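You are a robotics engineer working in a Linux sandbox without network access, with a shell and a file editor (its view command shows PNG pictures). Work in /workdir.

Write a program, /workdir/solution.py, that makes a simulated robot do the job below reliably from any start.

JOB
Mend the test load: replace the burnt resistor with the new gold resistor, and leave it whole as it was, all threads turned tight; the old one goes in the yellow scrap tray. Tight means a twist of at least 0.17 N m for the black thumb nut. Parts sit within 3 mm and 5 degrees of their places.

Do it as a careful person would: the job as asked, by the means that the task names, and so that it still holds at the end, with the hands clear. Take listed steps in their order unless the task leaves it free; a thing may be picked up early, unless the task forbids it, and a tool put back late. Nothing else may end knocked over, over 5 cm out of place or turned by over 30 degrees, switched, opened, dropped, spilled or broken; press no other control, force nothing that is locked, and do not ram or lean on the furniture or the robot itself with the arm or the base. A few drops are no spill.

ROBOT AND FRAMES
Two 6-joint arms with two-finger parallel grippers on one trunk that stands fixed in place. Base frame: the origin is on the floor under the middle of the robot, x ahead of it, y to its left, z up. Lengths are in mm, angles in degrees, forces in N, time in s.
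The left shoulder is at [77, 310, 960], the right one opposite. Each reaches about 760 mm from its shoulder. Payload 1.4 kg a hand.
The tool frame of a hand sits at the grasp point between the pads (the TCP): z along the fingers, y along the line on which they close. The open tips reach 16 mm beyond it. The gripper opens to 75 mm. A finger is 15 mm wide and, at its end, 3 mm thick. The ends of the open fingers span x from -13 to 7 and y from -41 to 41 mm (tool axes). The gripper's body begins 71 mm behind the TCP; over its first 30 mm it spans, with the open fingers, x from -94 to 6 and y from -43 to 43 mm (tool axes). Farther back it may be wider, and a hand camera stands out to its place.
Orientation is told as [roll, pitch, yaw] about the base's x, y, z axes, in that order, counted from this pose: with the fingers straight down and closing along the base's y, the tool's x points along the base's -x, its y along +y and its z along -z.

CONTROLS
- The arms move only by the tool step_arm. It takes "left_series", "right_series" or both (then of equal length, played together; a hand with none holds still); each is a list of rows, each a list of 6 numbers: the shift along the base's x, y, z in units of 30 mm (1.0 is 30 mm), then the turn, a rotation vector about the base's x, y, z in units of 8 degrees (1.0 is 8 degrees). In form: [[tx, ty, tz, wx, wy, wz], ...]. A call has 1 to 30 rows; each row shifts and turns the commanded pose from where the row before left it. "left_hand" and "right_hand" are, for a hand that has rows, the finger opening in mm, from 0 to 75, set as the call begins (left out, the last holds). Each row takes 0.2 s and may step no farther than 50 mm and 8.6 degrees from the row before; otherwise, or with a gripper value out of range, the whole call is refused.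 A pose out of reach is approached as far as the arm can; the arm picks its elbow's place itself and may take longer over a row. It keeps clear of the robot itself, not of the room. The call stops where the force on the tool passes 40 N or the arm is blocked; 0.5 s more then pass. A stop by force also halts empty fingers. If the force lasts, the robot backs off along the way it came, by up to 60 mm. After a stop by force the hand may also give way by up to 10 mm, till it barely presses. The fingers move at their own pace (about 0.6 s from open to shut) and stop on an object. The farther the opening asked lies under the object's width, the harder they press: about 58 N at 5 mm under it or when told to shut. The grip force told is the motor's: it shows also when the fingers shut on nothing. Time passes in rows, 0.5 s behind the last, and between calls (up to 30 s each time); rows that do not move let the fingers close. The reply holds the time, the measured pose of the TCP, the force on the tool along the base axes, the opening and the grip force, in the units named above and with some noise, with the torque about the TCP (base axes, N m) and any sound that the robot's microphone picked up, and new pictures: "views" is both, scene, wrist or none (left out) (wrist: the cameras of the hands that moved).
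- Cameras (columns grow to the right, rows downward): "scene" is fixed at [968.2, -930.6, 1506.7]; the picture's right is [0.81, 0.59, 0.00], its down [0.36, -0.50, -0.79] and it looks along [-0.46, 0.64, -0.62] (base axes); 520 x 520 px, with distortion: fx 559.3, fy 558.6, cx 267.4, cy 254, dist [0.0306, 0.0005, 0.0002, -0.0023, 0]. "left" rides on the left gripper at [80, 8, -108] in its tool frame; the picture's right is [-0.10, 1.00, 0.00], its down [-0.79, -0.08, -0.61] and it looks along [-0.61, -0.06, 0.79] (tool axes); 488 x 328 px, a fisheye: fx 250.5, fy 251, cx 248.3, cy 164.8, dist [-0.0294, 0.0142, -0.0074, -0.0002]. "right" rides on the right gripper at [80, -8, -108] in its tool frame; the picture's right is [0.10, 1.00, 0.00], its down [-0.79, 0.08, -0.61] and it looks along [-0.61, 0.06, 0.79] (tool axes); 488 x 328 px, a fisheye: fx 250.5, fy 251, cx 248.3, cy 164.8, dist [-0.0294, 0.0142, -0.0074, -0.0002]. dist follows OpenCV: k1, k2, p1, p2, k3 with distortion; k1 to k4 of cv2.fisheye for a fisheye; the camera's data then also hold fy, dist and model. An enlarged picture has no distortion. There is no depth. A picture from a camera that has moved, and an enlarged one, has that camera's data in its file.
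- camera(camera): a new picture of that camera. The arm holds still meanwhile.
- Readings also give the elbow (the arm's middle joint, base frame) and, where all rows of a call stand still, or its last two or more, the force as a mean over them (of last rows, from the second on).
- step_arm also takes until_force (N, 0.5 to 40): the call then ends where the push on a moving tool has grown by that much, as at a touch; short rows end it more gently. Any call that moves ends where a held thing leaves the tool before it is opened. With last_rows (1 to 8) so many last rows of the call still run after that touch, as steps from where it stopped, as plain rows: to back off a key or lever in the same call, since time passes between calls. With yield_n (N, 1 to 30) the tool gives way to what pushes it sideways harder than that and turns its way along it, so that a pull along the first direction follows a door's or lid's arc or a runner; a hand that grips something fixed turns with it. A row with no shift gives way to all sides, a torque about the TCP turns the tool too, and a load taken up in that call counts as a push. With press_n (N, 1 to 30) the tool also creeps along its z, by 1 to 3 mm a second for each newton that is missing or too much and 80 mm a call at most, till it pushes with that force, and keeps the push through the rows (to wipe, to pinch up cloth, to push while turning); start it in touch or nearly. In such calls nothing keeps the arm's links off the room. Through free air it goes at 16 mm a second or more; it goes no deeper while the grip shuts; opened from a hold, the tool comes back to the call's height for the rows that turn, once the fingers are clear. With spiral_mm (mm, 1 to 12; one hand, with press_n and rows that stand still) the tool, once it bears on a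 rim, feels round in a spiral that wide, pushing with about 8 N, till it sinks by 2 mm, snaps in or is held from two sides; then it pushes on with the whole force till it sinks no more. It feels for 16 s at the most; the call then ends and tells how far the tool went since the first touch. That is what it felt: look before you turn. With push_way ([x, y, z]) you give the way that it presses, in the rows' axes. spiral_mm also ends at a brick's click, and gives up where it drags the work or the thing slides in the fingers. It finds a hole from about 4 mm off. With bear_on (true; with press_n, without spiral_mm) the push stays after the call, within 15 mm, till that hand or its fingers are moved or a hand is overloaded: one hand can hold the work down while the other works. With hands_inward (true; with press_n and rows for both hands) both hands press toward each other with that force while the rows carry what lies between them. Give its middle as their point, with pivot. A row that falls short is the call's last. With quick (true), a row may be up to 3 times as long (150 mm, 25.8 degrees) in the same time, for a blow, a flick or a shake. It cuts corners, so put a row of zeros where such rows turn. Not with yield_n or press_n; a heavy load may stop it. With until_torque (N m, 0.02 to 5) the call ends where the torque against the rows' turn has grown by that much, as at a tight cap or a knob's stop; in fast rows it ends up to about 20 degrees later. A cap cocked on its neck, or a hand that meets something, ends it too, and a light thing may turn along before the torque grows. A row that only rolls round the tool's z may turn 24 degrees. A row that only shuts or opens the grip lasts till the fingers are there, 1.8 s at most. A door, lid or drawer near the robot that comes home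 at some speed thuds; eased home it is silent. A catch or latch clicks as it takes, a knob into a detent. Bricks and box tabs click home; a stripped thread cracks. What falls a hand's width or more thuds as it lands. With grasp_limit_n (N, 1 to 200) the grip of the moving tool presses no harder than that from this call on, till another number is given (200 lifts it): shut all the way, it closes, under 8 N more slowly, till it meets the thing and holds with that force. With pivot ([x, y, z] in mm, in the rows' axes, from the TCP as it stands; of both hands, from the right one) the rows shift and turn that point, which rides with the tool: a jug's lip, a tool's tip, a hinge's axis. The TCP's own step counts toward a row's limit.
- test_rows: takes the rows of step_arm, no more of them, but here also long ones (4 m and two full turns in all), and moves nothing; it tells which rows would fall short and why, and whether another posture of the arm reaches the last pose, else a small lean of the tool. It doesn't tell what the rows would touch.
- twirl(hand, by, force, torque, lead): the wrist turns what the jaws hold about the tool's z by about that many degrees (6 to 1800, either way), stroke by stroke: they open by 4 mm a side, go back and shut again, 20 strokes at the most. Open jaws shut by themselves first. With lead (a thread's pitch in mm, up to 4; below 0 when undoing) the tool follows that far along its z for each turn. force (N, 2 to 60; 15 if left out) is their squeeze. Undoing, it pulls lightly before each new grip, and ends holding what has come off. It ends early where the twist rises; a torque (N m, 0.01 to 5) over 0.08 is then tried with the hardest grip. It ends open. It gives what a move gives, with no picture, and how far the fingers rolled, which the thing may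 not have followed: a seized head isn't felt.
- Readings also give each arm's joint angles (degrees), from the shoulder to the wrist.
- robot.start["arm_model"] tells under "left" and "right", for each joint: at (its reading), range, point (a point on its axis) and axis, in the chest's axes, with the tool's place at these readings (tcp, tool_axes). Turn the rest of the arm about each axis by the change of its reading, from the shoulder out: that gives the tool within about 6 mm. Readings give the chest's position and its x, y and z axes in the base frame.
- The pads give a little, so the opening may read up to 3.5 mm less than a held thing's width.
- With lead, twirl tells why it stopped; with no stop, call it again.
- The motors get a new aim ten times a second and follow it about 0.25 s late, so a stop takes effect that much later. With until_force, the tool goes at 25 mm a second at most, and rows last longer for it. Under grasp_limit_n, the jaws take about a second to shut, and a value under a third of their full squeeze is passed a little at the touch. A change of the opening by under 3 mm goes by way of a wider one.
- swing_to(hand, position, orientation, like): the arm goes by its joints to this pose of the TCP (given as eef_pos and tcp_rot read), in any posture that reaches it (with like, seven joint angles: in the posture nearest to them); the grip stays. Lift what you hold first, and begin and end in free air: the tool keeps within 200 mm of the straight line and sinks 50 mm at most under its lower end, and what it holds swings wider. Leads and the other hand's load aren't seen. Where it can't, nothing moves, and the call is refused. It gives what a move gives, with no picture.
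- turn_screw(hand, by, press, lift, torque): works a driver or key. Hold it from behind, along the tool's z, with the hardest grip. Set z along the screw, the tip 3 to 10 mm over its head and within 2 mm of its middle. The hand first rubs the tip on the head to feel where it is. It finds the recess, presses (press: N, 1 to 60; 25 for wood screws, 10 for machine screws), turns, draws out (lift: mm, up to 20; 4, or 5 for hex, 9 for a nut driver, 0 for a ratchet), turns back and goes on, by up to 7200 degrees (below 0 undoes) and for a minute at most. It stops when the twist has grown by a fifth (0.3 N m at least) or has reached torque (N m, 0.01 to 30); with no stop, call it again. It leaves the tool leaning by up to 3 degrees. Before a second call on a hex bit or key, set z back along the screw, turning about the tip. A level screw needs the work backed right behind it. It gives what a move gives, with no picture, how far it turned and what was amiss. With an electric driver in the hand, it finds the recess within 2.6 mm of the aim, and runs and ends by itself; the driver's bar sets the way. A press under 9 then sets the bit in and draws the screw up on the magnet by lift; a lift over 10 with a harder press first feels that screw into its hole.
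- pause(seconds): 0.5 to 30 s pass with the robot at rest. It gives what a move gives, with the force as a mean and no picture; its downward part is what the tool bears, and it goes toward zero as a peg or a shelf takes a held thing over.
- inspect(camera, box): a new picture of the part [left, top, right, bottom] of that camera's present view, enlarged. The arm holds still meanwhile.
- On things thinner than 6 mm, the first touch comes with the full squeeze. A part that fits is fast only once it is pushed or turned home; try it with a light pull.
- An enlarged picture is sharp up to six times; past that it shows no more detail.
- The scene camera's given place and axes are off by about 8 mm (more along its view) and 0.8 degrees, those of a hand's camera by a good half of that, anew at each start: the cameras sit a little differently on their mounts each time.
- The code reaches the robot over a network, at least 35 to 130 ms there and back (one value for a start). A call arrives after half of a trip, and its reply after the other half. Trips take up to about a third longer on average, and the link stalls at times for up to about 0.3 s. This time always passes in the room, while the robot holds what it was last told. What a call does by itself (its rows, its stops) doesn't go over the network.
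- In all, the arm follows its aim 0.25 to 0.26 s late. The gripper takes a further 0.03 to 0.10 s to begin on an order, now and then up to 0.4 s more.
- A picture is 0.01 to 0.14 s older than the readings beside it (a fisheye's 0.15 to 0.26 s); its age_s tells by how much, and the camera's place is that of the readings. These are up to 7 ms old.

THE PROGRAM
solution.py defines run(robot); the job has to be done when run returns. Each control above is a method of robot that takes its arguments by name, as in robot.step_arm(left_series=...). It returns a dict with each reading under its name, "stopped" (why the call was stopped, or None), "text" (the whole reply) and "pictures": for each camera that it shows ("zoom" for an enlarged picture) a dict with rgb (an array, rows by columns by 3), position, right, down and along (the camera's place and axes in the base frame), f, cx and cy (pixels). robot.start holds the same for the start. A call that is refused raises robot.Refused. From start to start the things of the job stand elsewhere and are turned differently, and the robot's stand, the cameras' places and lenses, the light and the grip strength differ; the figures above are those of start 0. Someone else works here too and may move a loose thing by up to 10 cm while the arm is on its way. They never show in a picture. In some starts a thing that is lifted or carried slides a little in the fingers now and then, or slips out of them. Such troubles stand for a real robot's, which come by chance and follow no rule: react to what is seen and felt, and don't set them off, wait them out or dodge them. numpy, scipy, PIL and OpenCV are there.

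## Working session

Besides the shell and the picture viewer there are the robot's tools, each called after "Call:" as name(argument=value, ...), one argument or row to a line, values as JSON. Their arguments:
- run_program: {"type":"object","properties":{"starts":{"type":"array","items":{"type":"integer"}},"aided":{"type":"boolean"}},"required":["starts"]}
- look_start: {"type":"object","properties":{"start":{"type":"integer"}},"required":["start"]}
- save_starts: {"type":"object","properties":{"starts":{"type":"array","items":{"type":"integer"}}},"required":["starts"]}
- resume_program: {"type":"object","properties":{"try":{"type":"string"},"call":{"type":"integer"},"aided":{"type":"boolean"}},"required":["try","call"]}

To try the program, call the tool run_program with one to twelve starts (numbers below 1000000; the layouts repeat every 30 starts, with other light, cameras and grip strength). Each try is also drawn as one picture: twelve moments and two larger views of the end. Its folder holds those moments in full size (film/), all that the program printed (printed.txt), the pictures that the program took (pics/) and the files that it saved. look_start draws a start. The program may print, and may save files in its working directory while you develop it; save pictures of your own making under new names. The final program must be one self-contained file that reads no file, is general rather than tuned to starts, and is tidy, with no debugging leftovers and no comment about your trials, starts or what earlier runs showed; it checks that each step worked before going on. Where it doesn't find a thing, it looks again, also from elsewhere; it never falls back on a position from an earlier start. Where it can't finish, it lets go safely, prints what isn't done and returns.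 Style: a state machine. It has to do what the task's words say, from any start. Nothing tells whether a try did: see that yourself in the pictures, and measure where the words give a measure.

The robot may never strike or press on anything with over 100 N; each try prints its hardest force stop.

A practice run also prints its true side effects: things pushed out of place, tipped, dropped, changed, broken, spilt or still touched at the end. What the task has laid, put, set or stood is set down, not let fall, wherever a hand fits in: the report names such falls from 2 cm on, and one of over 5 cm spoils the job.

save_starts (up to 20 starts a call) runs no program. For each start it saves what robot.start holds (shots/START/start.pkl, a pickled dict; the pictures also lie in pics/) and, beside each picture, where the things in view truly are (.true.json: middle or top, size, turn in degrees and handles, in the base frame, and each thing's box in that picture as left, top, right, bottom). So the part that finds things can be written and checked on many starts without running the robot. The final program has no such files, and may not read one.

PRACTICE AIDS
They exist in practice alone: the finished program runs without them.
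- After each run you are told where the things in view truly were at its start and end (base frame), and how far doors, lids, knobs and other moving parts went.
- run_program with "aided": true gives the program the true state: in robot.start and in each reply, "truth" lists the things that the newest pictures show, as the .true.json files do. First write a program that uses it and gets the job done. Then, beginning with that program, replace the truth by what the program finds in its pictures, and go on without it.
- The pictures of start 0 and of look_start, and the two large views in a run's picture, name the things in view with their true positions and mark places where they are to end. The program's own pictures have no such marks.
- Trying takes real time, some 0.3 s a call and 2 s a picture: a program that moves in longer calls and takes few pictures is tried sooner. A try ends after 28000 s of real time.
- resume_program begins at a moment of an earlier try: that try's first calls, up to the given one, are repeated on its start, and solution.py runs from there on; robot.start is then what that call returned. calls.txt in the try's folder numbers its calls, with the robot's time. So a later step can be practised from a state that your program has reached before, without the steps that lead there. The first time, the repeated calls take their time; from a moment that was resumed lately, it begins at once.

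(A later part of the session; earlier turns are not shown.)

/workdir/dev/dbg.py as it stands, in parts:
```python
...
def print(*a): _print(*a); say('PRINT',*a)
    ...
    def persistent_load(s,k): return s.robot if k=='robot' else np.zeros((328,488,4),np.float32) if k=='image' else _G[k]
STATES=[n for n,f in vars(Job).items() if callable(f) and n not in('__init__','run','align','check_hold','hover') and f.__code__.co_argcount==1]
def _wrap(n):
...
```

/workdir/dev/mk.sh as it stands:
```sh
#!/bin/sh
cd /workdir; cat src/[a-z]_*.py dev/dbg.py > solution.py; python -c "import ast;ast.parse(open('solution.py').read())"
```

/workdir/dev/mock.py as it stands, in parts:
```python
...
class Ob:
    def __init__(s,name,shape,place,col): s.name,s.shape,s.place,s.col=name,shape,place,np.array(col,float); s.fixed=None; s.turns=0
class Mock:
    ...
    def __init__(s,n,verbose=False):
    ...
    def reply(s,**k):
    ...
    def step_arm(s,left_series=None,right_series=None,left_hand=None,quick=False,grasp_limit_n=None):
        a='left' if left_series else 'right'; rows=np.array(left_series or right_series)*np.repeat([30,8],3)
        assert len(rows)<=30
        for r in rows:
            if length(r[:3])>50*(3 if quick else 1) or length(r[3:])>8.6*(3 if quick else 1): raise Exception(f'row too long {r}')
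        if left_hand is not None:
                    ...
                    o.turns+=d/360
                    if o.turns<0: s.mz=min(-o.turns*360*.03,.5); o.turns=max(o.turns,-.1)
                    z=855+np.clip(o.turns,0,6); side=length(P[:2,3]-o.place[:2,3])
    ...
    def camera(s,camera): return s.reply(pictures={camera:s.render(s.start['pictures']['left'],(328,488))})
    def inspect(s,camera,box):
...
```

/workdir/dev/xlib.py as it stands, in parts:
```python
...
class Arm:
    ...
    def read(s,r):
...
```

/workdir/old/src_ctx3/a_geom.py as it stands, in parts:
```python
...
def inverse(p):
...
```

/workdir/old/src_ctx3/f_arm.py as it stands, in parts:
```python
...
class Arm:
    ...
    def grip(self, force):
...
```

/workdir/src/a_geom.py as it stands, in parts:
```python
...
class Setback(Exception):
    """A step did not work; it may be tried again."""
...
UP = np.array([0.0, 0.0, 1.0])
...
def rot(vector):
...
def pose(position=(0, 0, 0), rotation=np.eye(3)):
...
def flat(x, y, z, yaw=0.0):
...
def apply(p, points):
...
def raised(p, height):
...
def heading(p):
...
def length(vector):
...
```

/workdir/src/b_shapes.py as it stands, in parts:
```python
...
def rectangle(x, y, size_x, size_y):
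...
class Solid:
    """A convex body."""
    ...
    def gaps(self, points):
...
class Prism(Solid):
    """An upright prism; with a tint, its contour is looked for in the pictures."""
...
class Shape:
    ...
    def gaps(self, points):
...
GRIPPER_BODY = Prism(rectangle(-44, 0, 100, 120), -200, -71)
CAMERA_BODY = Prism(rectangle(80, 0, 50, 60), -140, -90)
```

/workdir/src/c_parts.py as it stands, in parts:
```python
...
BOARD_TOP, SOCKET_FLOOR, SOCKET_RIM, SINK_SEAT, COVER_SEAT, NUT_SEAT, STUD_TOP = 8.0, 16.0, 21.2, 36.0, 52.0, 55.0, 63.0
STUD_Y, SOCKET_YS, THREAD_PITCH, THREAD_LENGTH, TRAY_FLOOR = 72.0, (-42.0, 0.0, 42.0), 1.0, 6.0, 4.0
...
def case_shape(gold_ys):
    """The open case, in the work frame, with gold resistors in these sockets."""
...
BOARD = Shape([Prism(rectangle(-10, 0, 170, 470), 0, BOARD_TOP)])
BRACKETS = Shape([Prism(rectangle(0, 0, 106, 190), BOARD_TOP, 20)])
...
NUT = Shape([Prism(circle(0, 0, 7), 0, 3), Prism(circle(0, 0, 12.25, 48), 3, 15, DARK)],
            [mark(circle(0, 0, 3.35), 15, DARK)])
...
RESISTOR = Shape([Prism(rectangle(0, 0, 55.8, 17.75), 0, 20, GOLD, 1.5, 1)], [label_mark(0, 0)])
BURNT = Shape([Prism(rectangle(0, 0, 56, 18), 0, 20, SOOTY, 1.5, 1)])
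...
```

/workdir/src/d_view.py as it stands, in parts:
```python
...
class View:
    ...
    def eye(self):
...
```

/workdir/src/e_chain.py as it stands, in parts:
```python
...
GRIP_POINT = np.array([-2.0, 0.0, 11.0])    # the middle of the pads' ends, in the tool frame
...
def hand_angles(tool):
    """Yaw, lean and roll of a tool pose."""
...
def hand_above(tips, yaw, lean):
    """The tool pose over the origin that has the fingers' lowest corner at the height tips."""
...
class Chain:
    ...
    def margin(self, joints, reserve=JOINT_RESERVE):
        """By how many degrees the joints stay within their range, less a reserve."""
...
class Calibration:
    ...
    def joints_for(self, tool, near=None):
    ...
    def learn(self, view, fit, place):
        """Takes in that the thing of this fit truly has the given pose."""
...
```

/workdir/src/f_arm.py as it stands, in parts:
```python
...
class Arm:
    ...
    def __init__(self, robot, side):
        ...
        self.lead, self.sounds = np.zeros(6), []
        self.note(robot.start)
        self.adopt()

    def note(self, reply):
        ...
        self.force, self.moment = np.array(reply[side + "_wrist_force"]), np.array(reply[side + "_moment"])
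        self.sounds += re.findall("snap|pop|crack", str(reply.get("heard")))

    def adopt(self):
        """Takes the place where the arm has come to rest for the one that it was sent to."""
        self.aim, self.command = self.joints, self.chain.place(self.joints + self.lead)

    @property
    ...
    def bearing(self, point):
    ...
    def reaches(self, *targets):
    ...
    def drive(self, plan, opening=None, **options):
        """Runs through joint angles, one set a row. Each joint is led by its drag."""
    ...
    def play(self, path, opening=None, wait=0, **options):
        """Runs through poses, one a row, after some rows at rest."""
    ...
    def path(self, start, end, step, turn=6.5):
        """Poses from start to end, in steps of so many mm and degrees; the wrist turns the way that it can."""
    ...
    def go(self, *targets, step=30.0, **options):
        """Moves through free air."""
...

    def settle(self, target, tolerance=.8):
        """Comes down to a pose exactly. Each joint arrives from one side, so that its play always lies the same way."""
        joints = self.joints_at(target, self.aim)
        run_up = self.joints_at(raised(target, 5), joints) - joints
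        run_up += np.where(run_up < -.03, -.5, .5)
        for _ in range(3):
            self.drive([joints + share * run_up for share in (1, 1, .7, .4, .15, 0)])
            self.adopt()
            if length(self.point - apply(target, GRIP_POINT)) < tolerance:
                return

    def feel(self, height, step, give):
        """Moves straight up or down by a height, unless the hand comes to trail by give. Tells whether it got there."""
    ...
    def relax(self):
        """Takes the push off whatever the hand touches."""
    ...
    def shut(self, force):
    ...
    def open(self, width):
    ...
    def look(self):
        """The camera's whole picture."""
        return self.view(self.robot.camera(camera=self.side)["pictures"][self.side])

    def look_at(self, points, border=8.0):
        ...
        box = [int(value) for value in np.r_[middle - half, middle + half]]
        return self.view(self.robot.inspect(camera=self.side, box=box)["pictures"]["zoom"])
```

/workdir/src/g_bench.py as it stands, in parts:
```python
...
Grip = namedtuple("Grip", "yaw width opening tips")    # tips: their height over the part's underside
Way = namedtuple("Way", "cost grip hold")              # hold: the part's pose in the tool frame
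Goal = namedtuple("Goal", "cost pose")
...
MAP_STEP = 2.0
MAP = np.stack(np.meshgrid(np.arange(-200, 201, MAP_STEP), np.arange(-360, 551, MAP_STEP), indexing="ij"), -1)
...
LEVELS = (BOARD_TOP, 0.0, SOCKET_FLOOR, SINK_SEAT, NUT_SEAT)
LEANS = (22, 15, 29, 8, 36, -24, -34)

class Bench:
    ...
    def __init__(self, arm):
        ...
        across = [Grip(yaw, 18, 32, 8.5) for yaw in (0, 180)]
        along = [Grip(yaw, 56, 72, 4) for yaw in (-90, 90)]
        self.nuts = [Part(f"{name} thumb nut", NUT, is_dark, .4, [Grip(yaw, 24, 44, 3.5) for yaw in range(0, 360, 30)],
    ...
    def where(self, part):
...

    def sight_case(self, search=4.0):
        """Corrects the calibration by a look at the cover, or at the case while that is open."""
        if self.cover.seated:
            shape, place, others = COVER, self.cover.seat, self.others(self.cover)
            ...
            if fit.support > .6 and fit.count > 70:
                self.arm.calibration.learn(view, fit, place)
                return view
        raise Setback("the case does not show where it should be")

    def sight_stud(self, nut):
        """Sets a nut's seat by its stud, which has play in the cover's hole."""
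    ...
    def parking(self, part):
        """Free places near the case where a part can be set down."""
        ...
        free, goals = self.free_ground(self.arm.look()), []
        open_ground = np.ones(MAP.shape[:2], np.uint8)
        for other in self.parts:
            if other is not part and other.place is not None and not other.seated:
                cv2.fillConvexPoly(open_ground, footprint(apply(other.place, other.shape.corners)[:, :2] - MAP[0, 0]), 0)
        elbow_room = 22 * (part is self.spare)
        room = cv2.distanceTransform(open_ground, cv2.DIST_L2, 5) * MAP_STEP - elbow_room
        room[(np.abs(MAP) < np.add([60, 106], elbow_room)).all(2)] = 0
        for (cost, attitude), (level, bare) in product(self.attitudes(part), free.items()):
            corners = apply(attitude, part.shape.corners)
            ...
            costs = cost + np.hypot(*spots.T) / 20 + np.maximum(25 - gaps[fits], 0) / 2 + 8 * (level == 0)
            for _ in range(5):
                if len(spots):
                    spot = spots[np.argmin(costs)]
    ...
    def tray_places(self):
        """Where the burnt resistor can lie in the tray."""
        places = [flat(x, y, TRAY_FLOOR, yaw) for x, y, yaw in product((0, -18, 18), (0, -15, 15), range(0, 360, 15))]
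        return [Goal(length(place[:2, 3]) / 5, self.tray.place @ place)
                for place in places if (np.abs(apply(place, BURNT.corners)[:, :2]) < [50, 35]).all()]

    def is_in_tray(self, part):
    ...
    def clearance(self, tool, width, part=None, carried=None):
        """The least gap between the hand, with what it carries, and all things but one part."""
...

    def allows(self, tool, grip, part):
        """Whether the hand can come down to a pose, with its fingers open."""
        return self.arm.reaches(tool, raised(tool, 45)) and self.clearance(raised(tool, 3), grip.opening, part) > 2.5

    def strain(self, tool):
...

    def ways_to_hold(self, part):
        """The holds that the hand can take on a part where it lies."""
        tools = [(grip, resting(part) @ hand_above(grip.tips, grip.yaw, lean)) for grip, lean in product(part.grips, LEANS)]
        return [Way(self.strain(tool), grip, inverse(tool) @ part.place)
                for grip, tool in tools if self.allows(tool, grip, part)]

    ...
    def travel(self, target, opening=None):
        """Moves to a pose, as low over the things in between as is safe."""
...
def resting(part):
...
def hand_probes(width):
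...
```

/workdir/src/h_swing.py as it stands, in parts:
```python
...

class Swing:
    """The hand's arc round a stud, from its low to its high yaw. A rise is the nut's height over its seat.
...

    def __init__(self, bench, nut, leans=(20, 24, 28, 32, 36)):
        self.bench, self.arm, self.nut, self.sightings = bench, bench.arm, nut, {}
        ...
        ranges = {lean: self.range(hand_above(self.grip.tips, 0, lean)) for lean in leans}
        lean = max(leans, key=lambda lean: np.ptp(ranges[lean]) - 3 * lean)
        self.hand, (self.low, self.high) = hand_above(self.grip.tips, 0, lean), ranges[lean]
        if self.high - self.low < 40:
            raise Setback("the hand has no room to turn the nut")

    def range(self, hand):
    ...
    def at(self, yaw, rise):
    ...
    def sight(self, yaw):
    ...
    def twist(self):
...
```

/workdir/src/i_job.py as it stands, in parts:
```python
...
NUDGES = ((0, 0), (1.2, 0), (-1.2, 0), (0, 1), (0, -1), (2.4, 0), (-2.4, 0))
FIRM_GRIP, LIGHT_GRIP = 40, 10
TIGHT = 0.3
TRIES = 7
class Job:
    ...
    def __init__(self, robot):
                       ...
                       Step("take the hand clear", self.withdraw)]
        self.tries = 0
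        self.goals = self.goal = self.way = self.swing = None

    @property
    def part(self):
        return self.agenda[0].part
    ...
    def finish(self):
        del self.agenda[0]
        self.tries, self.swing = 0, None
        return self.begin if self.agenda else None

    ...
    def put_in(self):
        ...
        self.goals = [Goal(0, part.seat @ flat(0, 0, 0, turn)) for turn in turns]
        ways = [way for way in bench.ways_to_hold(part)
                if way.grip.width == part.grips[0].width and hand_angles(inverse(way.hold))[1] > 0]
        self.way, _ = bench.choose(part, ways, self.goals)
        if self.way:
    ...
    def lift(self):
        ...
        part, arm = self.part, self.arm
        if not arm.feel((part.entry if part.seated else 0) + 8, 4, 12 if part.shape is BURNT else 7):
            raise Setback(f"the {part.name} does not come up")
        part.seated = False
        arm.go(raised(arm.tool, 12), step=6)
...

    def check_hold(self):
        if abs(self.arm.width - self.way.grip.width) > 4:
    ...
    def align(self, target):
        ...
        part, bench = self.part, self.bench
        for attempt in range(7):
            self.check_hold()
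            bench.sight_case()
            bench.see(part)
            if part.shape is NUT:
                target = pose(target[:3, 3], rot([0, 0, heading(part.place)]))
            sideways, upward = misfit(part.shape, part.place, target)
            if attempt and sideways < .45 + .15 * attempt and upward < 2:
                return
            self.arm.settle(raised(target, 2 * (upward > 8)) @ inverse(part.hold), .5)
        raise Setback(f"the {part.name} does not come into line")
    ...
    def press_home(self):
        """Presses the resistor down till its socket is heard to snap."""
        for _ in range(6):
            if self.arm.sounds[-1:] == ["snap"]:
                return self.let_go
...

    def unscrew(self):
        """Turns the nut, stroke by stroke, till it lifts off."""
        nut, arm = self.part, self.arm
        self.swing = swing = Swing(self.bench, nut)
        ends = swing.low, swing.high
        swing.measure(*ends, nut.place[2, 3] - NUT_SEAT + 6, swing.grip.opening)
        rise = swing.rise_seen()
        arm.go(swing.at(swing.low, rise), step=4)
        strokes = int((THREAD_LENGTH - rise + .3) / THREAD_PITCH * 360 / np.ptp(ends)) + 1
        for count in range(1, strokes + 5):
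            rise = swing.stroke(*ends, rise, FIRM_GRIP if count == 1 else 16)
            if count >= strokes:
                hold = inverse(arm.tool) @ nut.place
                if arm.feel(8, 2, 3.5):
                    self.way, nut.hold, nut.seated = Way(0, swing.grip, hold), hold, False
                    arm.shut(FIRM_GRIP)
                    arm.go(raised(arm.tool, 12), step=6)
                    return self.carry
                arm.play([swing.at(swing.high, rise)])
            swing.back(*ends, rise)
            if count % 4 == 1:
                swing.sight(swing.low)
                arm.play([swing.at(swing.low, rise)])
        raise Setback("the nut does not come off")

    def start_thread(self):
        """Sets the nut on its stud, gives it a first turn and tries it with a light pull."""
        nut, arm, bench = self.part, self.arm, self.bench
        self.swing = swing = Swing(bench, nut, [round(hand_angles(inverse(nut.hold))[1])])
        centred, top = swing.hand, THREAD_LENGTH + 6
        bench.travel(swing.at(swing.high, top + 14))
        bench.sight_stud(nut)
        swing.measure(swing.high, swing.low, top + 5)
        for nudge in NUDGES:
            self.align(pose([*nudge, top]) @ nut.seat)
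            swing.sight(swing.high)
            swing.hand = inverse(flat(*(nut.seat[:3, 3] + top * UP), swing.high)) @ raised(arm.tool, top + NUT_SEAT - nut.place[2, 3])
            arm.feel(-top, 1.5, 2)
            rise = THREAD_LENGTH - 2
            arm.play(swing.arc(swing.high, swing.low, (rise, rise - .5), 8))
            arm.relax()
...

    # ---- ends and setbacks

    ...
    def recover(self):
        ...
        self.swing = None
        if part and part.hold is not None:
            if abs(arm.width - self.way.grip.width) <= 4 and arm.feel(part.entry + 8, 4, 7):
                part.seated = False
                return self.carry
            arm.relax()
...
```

```bash
cd /workdir; python - <<'E'
import re
def sub(f,a,b,n=1):
    s=open(f).read(); assert s.count(a)>=1,(f,a); assert n==0 or s.count(a)==n,(f,a,s.count(a)); open(f,'w').write(s.replace(a,b))
f='src/b_shapes.py'
sub(f,"CAMERA_BODY = Prism(rectangle(80, 0, 50, 60), -140, -90)","CAMERA_BODY = Solid(apply(pose([87, 8, -118], rot([0, -38, 0])), list(product((-17, 17), repeat=3))))")
f='src/f_arm.py'
sub(f,"""        self.note(robot.start)
        self.adopt()
""","""        self.note(robot.start)
        self.aim, self.command = self.joints, self.chain.place(self.joints)
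""")
sub(f,"""        self.sounds += re.findall("snap|pop|crack", str(reply.get("heard")))

    def adopt(self):
        \"\"\"Takes the place where the arm has come to rest for the one that it was sent to.\"\"\"
        self.aim, self.command = self.joints, self.chain.place(self.joints + self.lead)
""","""        self.listen(reply)

    def listen(self, reply):
        self.sounds += re.findall("snap|pop", str(reply.get("heard")))
        return reply

    def adopt(self, share=1.0):
        \"\"\"Takes it that the command is off by this share of what the arm has missed its aim.\"\"\"
        self.aim = self.aim + share * (self.joints - self.aim)
        self.command = self.chain.place(self.aim + self.lead)
""")
sub(f,"""    def settle(self, target, tolerance=.8):
        \"\"\"Comes down to a pose exactly. Each joint arrives from one side, so that its play always lies the same way.\"\"\"
""","""    def settle(self, target, tolerance=.8):
        \"\"\"Comes down to a pose, again and again till friction lets it end there.

        Each joint arrives from one side, so that its play always lies the same way.
        \"\"\"
""")
sub(f,"""        for _ in range(3):
            self.drive([joints + share * run_up for share in (1, 1, .7, .4, .15, 0)])
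            self.adopt()
            if length(self.point - apply(target, GRIP_POINT)) < tolerance:
                return
""","""        for attempt in range(7):
            self.drive([joints + share * run_up for share in (1, 1, .7, .4, .15, 0)])
            miss = length((self.point - apply(target, GRIP_POINT)) * [1, 1, .4])
            self.adopt(.3 if miss < 2 else .7)
            if miss < tolerance + .1 * attempt:
                return
""")
sub(f,"""self.view(self.robot.camera(camera=self.side)["pictures"][self.side])""","""self.view(self.listen(self.robot.camera(camera=self.side))["pictures"][self.side])""")
sub(f,"""self.view(self.robot.inspect(camera=self.side, box=box)["pictures"]["zoom"])""","""self.view(self.listen(self.robot.inspect(camera=self.side, box=box))["pictures"]["zoom"])""")
f='src/g_bench.py'
sub(f,'''    def sight_case(self, search=4.0):
        """Corrects the calibration by a look at the cover, or at the case while that is open."""
''','''    def fit_case(self, search):
        """A view of the cover, or of the case while that is open, its fit, and its pose in the work frame."""
''')
sub(f,'''                self.arm.calibration.learn(view, fit, place)
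                return view
        raise Setback("the case does not show where it should be")
''','''                return view, fit, place
        raise Setback("the case does not show where it should be")

    def sight_case(self, search=4.0):
        """Corrects the calibration by a look at the case. Returns the view."""
        view, fit, place = self.fit_case(search)
        self.arm.calibration.learn(view, fit, place)
        return view

    def height_over_case(self):
        """The height of the fingers in the case's own frame, even if that is off the board."""
        view, fit, place = self.fit_case(6)
        return apply(place @ inverse(fit.pose) @ view.tool, GRIP_POINT)[2]
''')
sub(f,'''        open_ground = np.ones(MAP.shape[:2], np.uint8)
''','''        open_ground = (np.abs(MAP) > BRACKETS.corners.max(0)[:2]).any(2).astype(np.uint8)
''')
sub(f,'''        elbow_room = 22 * (part is self.spare)
        room = cv2.distanceTransform(open_ground, cv2.DIST_L2, 5) * MAP_STEP - elbow_room
        room[(np.abs(MAP) < np.add([60, 106], elbow_room)).all(2)] = 0
''','''        room = cv2.distanceTransform(open_ground, cv2.DIST_L2, 5) * MAP_STEP - 22 * (part is self.spare)
''')
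sub(f,'''        """Where the burnt resistor can lie in the tray."""
        places = [flat(x, y, TRAY_FLOOR, yaw) for x, y, yaw in product((0, -18, 18), (0, -15, 15), range(0, 360, 15))]
        return [Goal(length(place[:2, 3]) / 5, self.tray.place @ place)
                for place in places if (np.abs(apply(place, BURNT.corners)[:, :2]) < [50, 35]).all()]
''','''        """Where the burnt resistor can be laid in the tray: flat, or tipped so that the arm reaches farther."""
        tray, goals = self.tray.place, []
        axis = rot([0, 0, self.arm.bearing(tray[:3, 3]) - heading(tray)])[:, 1]
        for x, y, yaw, tip in product((0, -18, 18), (0, -18, 18), range(0, 360, 15), (0, 10, 20)):
            place = pose([x, y, 0], rot(-tip * axis)) @ flat(0, 0, 0, yaw)
            corners = apply(place, BURNT.corners)
            if (np.abs(corners[:, :2]) < [50, 35]).all():
                goals.append(Goal(np.hypot(x, y) / 5 + tip, tray @ raised(place, TRAY_FLOOR - corners[:, 2].min())))
        return goals
''')
sub(f,'''    def allows(self, tool, grip, part):
        """Whether the hand can come down to a pose, with its fingers open."""
        return self.arm.reaches(tool, raised(tool, 45)) and self.clearance(raised(tool, 3), grip.opening, part) > 2.5
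''','''    def allows(self, tool, grip, part, gap=2.5):
        """Whether the hand can come down to a pose with its fingers open, and keep a gap from other things."""
        return self.arm.reaches(tool, raised(tool, 45)) and self.clearance(raised(tool, gap + .5), grip.opening, part) > gap
''')
sub(f,'''        return [Way(self.strain(tool), grip, inverse(tool) @ part.place)
''','''        return [Way(self.strain(tool) + 6 * (not self.allows(tool, grip, part, 7)), grip, inverse(tool) @ part.place)
''')
f='src/h_swing.py'
sub(f,'''    def __init__(self, bench, nut, leans=(20, 24, 28, 32, 36)):''','''    def __init__(self, bench, nut, leans=(22, 29, 36)):''')
sub(f,'''        lean = max(leans, key=lambda lean: np.ptp(ranges[lean]) - 3 * lean)
        self.hand, (self.low, self.high) = hand_above(self.grip.tips, 0, lean), ranges[lean]
        if self.high - self.low < 40:
            raise Setback("the hand has no room to turn the nut")
''','''        self.lean = max(leans, key=lambda lean: np.ptp(ranges[lean]) - 3 * lean)
        self.hand, (self.low, self.high) = hand_above(self.grip.tips, 0, self.lean), ranges[self.lean]
        self.span = self.high - self.low

    def strokes(self, height):
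        """How many strokes take the nut along so much of its thread."""
        return int(height / THREAD_PITCH * 360 / max(self.span, LEAST_SWING)) + 1
''')
sub(f,'''class Swing:''','''LEAST_SWING = 40


class Swing:''')
f='src/i_job.py'
s=open(f).read()
a=s.index("    def unscrew(self):"); b=s.index("    # ---- ends and setbacks")
s=s[:a]+'''    def unscrew(self):
        """Turns the nut, stroke by stroke, till it lifts off."""
        nut, arm = self.part, self.arm
        swing = Swing(self.bench, nut)
        ends = swing.low, swing.high
        swing.measure(*ends, nut.place[2, 3] - NUT_SEAT + 6, swing.grip.opening)
        rise = swing.rise_seen()
        rise *= rise > 1.5
        arm.go(swing.at(swing.low, rise), step=4)
        strokes = swing.strokes(THREAD_LENGTH - rise + .15)
        for count in range(1, strokes + swing.strokes(1.5)):
            rise = swing.stroke(*ends, rise, HARD_GRIP if count == 1 else LIGHT_GRIP)
            if count >= strokes:
                hold = inverse(arm.tool) @ nut.place
                arm.shut(FIRM_GRIP)
                if self.comes_free(8, 4):
                    self.way, nut.hold, nut.seated = Way(0, swing.grip, hold), hold, False
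                    arm.go(raised(arm.tool, 12), step=6)
                    return self.carry
                arm.go(swing.at(swing.high, rise), step=3)
            swing.back(*ends, rise)
            if count % 4 == 1:
                swing.sight(swing.low)
                arm.play([swing.at(swing.low, rise)])
        raise Setback("the nut does not come off")

    def start_thread(self):
        """Sets the nut on its stud, gives it a first turn and tries it with a light pull."""
        nut, arm, bench = self.part, self.arm, self.bench
        swing = Swing(bench, nut, [round(hand_angles(inverse(nut.hold))[1])])
        if swing.span < LEAST_SWING:
            self.goals = bench.parking(nut)
            return self.carry
        top = THREAD_LENGTH + 6
        bench.travel(swing.at(swing.high, top + 14))
        bench.sight_stud(nut)
        swing.measure(swing.high, swing.low, top + 5)
        for nudge in NUDGES:
            self.align(pose([*nudge, top]) @ nut.seat)
            swing.sight(swing.high)
            swing.hand = inverse(flat(*(nut.seat[:3, 3] + top * UP), swing.high)) @ raised(arm.tool, top + NUT_SEAT - nut.place[2, 3])
            arm.feel(-top, 1.5, 2)
            rise = THREAD_LENGTH - 2
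            arm.play(swing.arc(swing.high, swing.low, (rise, rise - .5), 8))
            arm.relax()
            turned = arm.tool
            if not self.comes_free(8, 4):
                arm.go(turned, step=3)
                return self.let_go
            arm.go(swing.at(swing.low, top + 2), swing.at(swing.high, top + 2))
        raise Setback("the thread does not take")

    def run_down(self):
        """Turns the nut down with a grip so light that it slips when the nut is seated."""
        nut, arm = self.part, self.arm
        self.swing = swing = Swing(self.bench, nut)
        ends = swing.high, swing.low
        swing.measure(*ends, nut.place[2, 3] - NUT_SEAT + 6, swing.grip.opening)
        rise = swing.rise_seen()
        for count in range(swing.strokes(rise)):
            if count % 4 == 0:
                swing.sight(swing.high)
                arm.go(swing.at(swing.high, rise), step=4)
            rise = swing.stroke(*ends, rise, LIGHT_GRIP)
            swing.back(*ends, rise)
        if swing.rise_seen() > 1.8:
            raise Setback("the nut does not go down")
        return self.tighten

    def tighten(self):
        """Turns the nut on in small steps till the twist, less the joints' friction, is twice well over what is asked."""
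        arm, swing = self.arm, self.swing
        yaws, friction, tight = np.arange(swing.high, swing.low, -6), [], 0
        for _ in range(swing.strokes(3)):
            swing.sight(swing.high)
            arm.play([swing.at(yaws[0], 0), swing.at(yaws[1], 0)])
            friction.append(max(swing.twist(), .05))
            arm.shut(HARD_GRIP)
            for yaw in yaws[2:]:
                arm.play([swing.at(yaw, 0)])
                tight += swing.twist() - np.mean(friction) > 1.6 * TIGHT
                if tight == 2:
                    arm.relax()
                    arm.open(swing.grip.opening)
                    arm.go(raised(arm.tool, 40), step=10)
                    return self.finish
            swing.back(swing.high, swing.low, 0)
        raise Setback("the nut does not get tight")

'''+s[b:]
open(f,'w').write(s)
sub(f,"FIRM_GRIP, LIGHT_GRIP = 40, 10\nTIGHT = 0.3","LIGHT_GRIP, FIRM_GRIP, HARD_GRIP = 14, 40, 60\nTIGHT = 0.17")
sub(f,"        self.tries, self.swing = 0, None\n","        self.tries = 0\n")
sub(f,'''        ways = [way for way in bench.ways_to_hold(part)
                if way.grip.width == part.grips[0].width and hand_angles(inverse(way.hold))[1] > 0]
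''','''        leans = [Swing(bench, part).lean] if part.shape is NUT else [lean for lean in LEANS if lean > 0]
        ways = [way for way in bench.ways_to_hold(part, leans) if way.grip.width == part.grips[0].width]
''')
sub('src/g_bench.py',"def ways_to_hold(self, part):","def ways_to_hold(self, part, leans=LEANS):")
sub('src/g_bench.py',"for grip, lean in product(part.grips, LEANS)]","for grip, lean in product(part.grips, leans)]")
sub(f,'''        if not arm.feel((part.entry if part.seated else 0) + 8, 4, 12 if part.shape is BURNT else 7):
            raise Setback(f"the {part.name} does not come up")
''','''        height, snapped = part.entry * part.seated + 8, part.seated and part.shape in (RESISTOR, BURNT)
        if not (self.comes_free(height, 12) if snapped else arm.feel(height, 4, 7)):
            raise Setback(f"the {part.name} does not come up")
''')
sub(f,'''    def check_hold(self):''','''    def comes_free(self, height, give):
        """Draws the held part up, and looks whether it has left the case behind."""
        before = self.bench.height_over_case()
        self.arm.feel(height, 3, give)
        return self.bench.height_over_case() - before > 2.2

    def check_hold(self):''')
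sub(f,'''            if attempt and sideways < .45 + .15 * attempt and upward < 2:
                return
            self.arm.settle(raised(target, 2 * (upward > 8)) @ inverse(part.hold), .5)''','''            if attempt and sideways < .65 + .15 * attempt and upward < 2.5:
                return
            self.arm.settle(raised(target, 2 * (upward > 8)) @ inverse(part.hold), .55)''')
sub(f,"        for _ in range(6):\n            if self.arm.sounds","        for _ in range(5):\n            if self.arm.sounds")
sub(f,'''        self.swing = None
        if part and part.hold is not None:
            if abs(arm.width - self.way.grip.width) <= 4 and arm.feel(part.entry + 8, 4, 7):
''','''        if part and part.hold is not None:
            on_stud = part.shape is NUT and length((self.bench.where(part) - part.seat)[:3, 3]) < part.entry + 1
            if abs(arm.width - self.way.grip.width) <= 4 and not on_stud and arm.feel(part.entry + 8, 4, 7):
''')
sub('src/g_bench.py',"LEANS = (22, 15, 29, 8, 36, -24, -34)","LEANS = (22, 15, 29, 8, 36, 43, -24, -34)")
sub('dev/dbg.py',"n not in('__init__','run','align','check_hold','hover')","n not in('__init__','run','align','check_hold','hover','comes_free')")
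sub('dev/mock.py',"s.mz=min(-o.turns*360*.03,.5); o.turns=max(o.turns,-.1)","s.mz=min(-o.turns*360*.0155,.9); o.turns=max(o.turns,-(.03 if s.lim<20 else .2))")
sub('dev/mock.py',"        assert len(rows)<=30\n","        assert len(rows)<=30\n        if grasp_limit_n: s.lim=grasp_limit_n\n")
E
cat > dev/mall.sh <<'E'
#!/bin/sh
cd /workdir; mkdir -p tmp/m; echo "$@" | tr ' ' '\n' | OMP_NUM_THREADS=1 xargs -P2 -I{} sh -c 'timeout 900 python dev/mock.py {} > tmp/m/{}.txt 2>&1'; for n in "$@"; do tail -n 12 tmp/m/$n.txt | cut -c1-420; done
E
chmod +x dev/mall.sh; time dev/mall.sh 2 1 16 5
```

```text
The test load is mended.
2 calls 707 pics 173 t 981 cpu 25 set() (np.float64(2.2), 'case', 368) spare [ 0. -0. 16.] 0 nuts [np.float64(-0.16), np.float64(-0.16)]
    left >[  8 132]-90/[-33  22] right>[ 56 130]-30/[-27  22] cover>[ -2 340]0/[ 0 22] heat >[  0 472]90/[ 0 22] burnt>[   0 -175]-60/[-60  36] new r>[-72 200]-20/[70 22] new r>[0 0]0/[ 0 22] heat >[0 0]0/[-90  22] cover>[0 0]0/[ 0 22] left >[ 0 72]-90/[-30  22] swing180 right>[  0 -72]-45/[-45  22] swing100
The test load is mended.
1 calls 713 pics 175 t 977 cpu 25 set() (np.float64(2.3), 'case', 375) spare [ 0.2  0.2 16. ] 0 nuts [np.float64(-0.16), np.float64(-0.16)]
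    left >[  0 132]-60/[-18  22] right>[-50 132]-30/[-30  36] cover>[  0 340]0/[ 0 22] heat >[  0 472]90/[ 0 22] burnt>[   0 -175]-60/[-60  43] new r>[-26 198]0/[-90  22] new r>[0 0]0/[ 0 22] heat >[0 0]0/[-90  22] cover>[0 0]0/[ 0 22] left >[ 0 72]-75/[-45  22] swing160 right>[  0 -72]-45/[-45  36] swing100
Could not fit the new resistor: there is no way to take hold of the new resistor
Could not fit the new resistor: there is no way to take hold of the new resistor
Could not fit the new resistor: there is no way to take hold of the new resistor
Could not fit the new resistor: there is no way to take hold of the new resistor
Could not fit the new resistor: there is no way to take hold of the new resistor
Could not fit the new resistor: there is no way to take hold of the new resistor
Not done: fit the new resistor; fit the heat sink; fit the cover; fit the left thumb nut; fit the right thumb nut; take the hand clear
16 calls 343 pics 93 t 478 cpu 16 set() (np.float64(2.4), 'case', 285) spare [ 92.1 -31.    5.2] 38 nuts [np.float64(6.0), np.float64(6.06)]
    left >[  0 132]-60/[10 22] right>[ 50 132]-30/[ 4 22] cover>[  0 340]0/[ 0 22] heat >[  0 188]90/[ 0 22] burnt>[   0 -175]-30/[-30  29]
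The test load is mended.
5 calls 688 pics 169 t 933 cpu 23 set() (np.float64(2.3), 'case', 286) spare [ 0.  -0.  16.1] 0 nuts [np.float64(-0.16), np.float64(-0.16)]
    left >[  0 132]-60/[-6 22] right>[-50 132]-30/[-11  29] cover>[  0 340]0/[ 0 22] heat >[  0 188]90/[ 0 22] burnt>[   0 -175]-45/[-45  36] new r>[0 0]0/[ 0 22] heat >[0 0]0/[-90  22] cover>[0 0]0/[ 0 22] left >[ 0 72]-75/[-15  22] swing140 right>[  0 -72]-60/[-30  29] swing100
real	0m48.228s
user	1m28.652s
sys	0m0.838s
```

```bash
cd /workdir; cat > dev/an31.py <<'E'
import sys; sys.path.insert(0,'/workdir/dev')
from mock import *
n=int(sys.argv[1]); M=lib.M=Mock(n); job=Job(M); b=job.bench; arm=job.arm
arm.calibration.origin=inverse(M.W)
for p in b.parts: p.place=None
b.case=case_shape((-42,42)); sp=b.spare; sp.place=inverse(M.W)@M.O['spare'].place
print(sp.place.round(2), arm.bearing(sp.place[:3,3]))
for g in sp.grips:
    for lean in (15,22,29,36,43,50):
        out=[]
        for off in (0,-16,16):
            t=resting(sp)@pose([off*(g.width<30),0,0])@hand_above(g.tips,g.yaw,lean)
            out.append((round(min(arm.chain.margin(arm.calibration.joints_for(x)) for x in (t,raised(t,45)))),round(b.clearance(raised(t,3),g.opening,sp),1)))
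        if out[0][0]>-40: print(g.yaw,lean,hand_angles(t).round(),out)
E
python dev/an31.py 16 | sed 's/np.float64//g'
```

```text
[[  0.78  -0.59   0.19  92.09]
 [  0.6    0.8    0.   -31.  ]
 [ -0.15   0.11   0.98   5.18]
 [  0.     0.     0.     1.  ]] -18.460563318603256
-90 43 [-46.  36. -11.] [(2, (0.2)), (2, (0.2)), (2, (0.2))]
-90 50 [-44.  43. -12.] [(20, (-1.0)), (20, (-1.0)), (20, (-1.0))]
```

```bash
cd /workdir; cat >> dev/an31.py <<'E'
for lean in (36,43):
  for tips in (4,8):
    g=sp.grips[2]; t=raised(resting(sp)@hand_above(tips,g.yaw,lean),3); P=apply(t,hand_probes(72))
    for name,(sh,pl) in zip(['board','brk','case'],[(BOARD,np.eye(4)),(BRACKETS,np.eye(4)),(b.case,np.eye(4))]):
        G=sh.gaps(P); print(lean,tips,name,G.min().round(1),P[G.argmin()].round(),hand_probes(72)[G.argmin()].round())
    print(P[:,2].min(), arm.calibration.joints_for(t))
E
python dev/an31.py 16 | sed 's/np.float64//g' | tail -16
```

```text
36 4 board 10.0 [ 63. -50.  18.] [  6. -36.  16.]
36 4 brk 5.3 [ 58. -48.  25.] [  6. -40.   8.]
36 4 case 7.8 [ 54. -42.  39.] [  6. -42.  -7.]
6.649068130688008 [ 13.12  76.82  17.03  67.27  65.55 -32.95]
36 8 board 13.9 [ 63. -50.  22.] [  6. -36.  16.]
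36 8 brk 7.2 [ 60. -50.  26.] [  6. -39.  12.]
36 8 case 9.8 [ 56. -44.  39.] [  6. -41.  -3.]
10.575576864478663 None
43 4 board 9.9 [ 63. -51.  18.] [  6. -36.  16.]
43 4 brk 5.4 [ 58. -49.  25.] [  6. -40.   8.]
43 4 case 0.2 [26. 88. 49.] [ 90.  14. -94.]
6.523629188757649 [ 11.79  61.31  49.98  43.83  61.32 -31.37]
43 8 board 13.8 [ 64. -51.  22.] [  6. -36.  16.]
43 8 brk 7.6 [ 61. -50.  25.] [  6. -39.  12.]
43 8 case 0.8 [27. 88. 53.] [ 90.  14. -94.]
10.450137922548304 [ 11.77  61.41  48.88  44.83  61.32 -31.39]
```

```bash
cd /workdir; python - <<'E'
def sub(f,a,b,n=1):
    s=open(f).read(); assert s.count(a)>=1,(f,a); assert n==0 or s.count(a)==n,(f,a,s.count(a)); open(f,'w').write(s.replace(a,b))
sub('src/g_bench.py',"LEANS = (22, 15, 29, 8, 36, 43, -24, -34)","LEANS = (22, 15, 29, 8, 36, 40, 43, 46, -24, -34)")
sub('src/g_bench.py',"along = [Grip(yaw, 56, 72, 4) for yaw in (-90, 90)]","along = [Grip(yaw, 56, 72, tips) for tips in (4, 9) for yaw in (-90, 90)]")
E
python dev/an31.py 16 | sed 's/np.float64//g' | head -12; sed -i 's/(15,22,29,36,43,50)/(36,38,40,41,42,43,46)/' dev/an31.py;  python dev/an31.py 16 | sed 's/np.float64//g' | head -22; dev/mall.sh 8 18
```

```text
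[[  0.78  -0.59   0.19  92.09]
 [  0.6    0.8    0.   -31.  ]
 [ -0.15   0.11   0.98   5.18]
 [  0.     0.     0.     1.  ]] -18.460563318603256
-90 43 [-46.  36. -11.] [(2, (0.2)), (2, (0.2)), (2, (0.2))]
-90 50 [-44.  43. -12.] [(20, (-1.0)), (20, (-1.0)), (20, (-1.0))]
-90 43 [-46.  36. -11.] [(0, (1.8)), (0, (1.8)), (0, (1.8))]
-90 50 [-44.  43. -12.] [(19, (-1.0)), (19, (-1.0)), (19, (-1.0))]
36 4 board 10.0 [ 63. -50.  18.] [  6. -36.  16.]
36 4 brk 5.3 [ 58. -48.  25.] [  6. -40.   8.]
36 4 case 7.8 [ 54. -42.  39.] [  6. -42.  -7.]
6.649068130688008 [ 13.12  76.82  17.03  67.27  65.55 -32.95]
[[  0.78  -0.59   0.19  92.09]
 [  0.6    0.8    0.   -31.  ]
 [ -0.15   0.11   0.98   5.18]
 [  0.     0.     0.     1.  ]] -18.460563318603256
-90 40 [-47.  33. -10.] [(-11, (3.7)), (-11, (3.7)), (-11, (3.7))]
-90 41 [-47.  34. -11.] [(-5, (1.5)), (-5, (1.5)), (-5, (1.5))]
-90 42 [-46.  35. -11.] [(-1, (0.0)), (-1, (0.0)), (-1, (0.0))]
-90 43 [-46.  36. -11.] [(2, (0.2)), (2, (0.2)), (2, (0.2))]
-90 46 [-45.  39. -11.] [(11, (-0.2)), (11, (-0.2)), (11, (-0.2))]
-90 40 [-47.  33. -10.] [(-15, (6.9)), (-15, (6.9)), (-15, (6.9))]
-90 41 [-47.  34. -11.] [(-8, (6.4)), (-8, (6.4)), (-8, (6.4))]
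-90 42 [-46.  35. -11.] [(-4, (4.1)), (-4, (4.1)), (-4, (4.1))]
-90 43 [-46.  36. -11.] [(0, (1.8)), (0, (1.8)), (0, (1.8))]
-90 46 [-45.  39. -11.] [(9, (-0.2)), (9, (-0.2)), (9, (-0.2))]
36 4 board 10.0 [ 63. -50.  18.] [  6. -36.  16.]
36 4 brk 5.3 [ 58. -48.  25.] [  6. -40.   8.]
36 4 case 7.8 [ 54. -42.  39.] [  6. -42.  -7.]
6.649068130688008 [ 13.12  76.82  17.03  67.27  65.55 -32.95]
36 8 board 13.9 [ 63. -50.  22.] [  6. -36.  16.]
36 8 brk 7.2 [ 60. -50.  26.] [  6. -39.  12.]
36 8 case 9.8 [ 56. -44.  39.] [  6. -41.  -3.]
10.575576864478663 None
Could not fit the new resistor: there is no way to take hold of the new resistor
Could not fit the new resistor: there is no way to take hold of the new resistor
Could not fit the new resistor: there is no way to take hold of the new resistor
Could not fit the new resistor: there is no way to take hold of the new resistor
Could not fit the new resistor: there is no way to take hold of the new resistor
Could not fit the new resistor: there is no way to take hold of the new resistor
Not done: fit the new resistor; fit the heat sink; fit the cover; fit the left thumb nut; fit the right thumb nut; take the hand clear
8 calls 312 pics 83 t 457 cpu 45 set() (np.float64(2.5), 'case', 254) spare [-128.   -38.5    9. ] -93 nuts [np.float64(6.06), np.float64(6.0)]
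    left >[  0 132]-90/[-13  22] right>[ 50 132]-60/[-2 22] cover>[  0 340]0/[ 0 22] heat >[-24 186]90/[ 0 22] burnt>[   0 -175]-45/[-45  22]
Could not fit the new resistor: a pose on the way is out of reach
Could not fit the new resistor: a pose on the way is out of reach
Could not fit the new resistor: a pose on the way is out of reach
Could not fit the new resistor: a pose on the way is out of reach
Could not fit the new resistor: a pose on the way is out of reach
Could not fit the new resistor: a pose on the way is out of reach
Could not fit the new resistor: a pose on the way is out of reach
Not done: fit the new resistor; fit the heat sink; fit the cover; fit the left thumb nut; fit the right thumb nut; take the hand clear
18 calls 434 pics 87 t 562 cpu 19 set() (np.float64(-0.4), 'board', 327) spare [-93.3 239.8   8.9] -90 nuts [np.float64(6.0), np.float64(6.0)]
    left >[  0 132]-60/[-6 22] right>[-50 132]-30/[-11  29] cover>[-56 386]0/[ 0 22] heat >[  0 186]90/[ 0 22] burnt>[   0 -175]-45/[-45  36]
```

```bash
cd /workdir; cat dev/extra.py | wc -l; dev/mk.sh; wc -l solution.py; ls tmp/ABORT dev/resume.txt 2>&1
```

```text
0
1779 solution.py
ls: cannot access 'tmp/ABORT': No such file or directory
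ls: cannot access 'dev/resume.txt': No such file or directory
```

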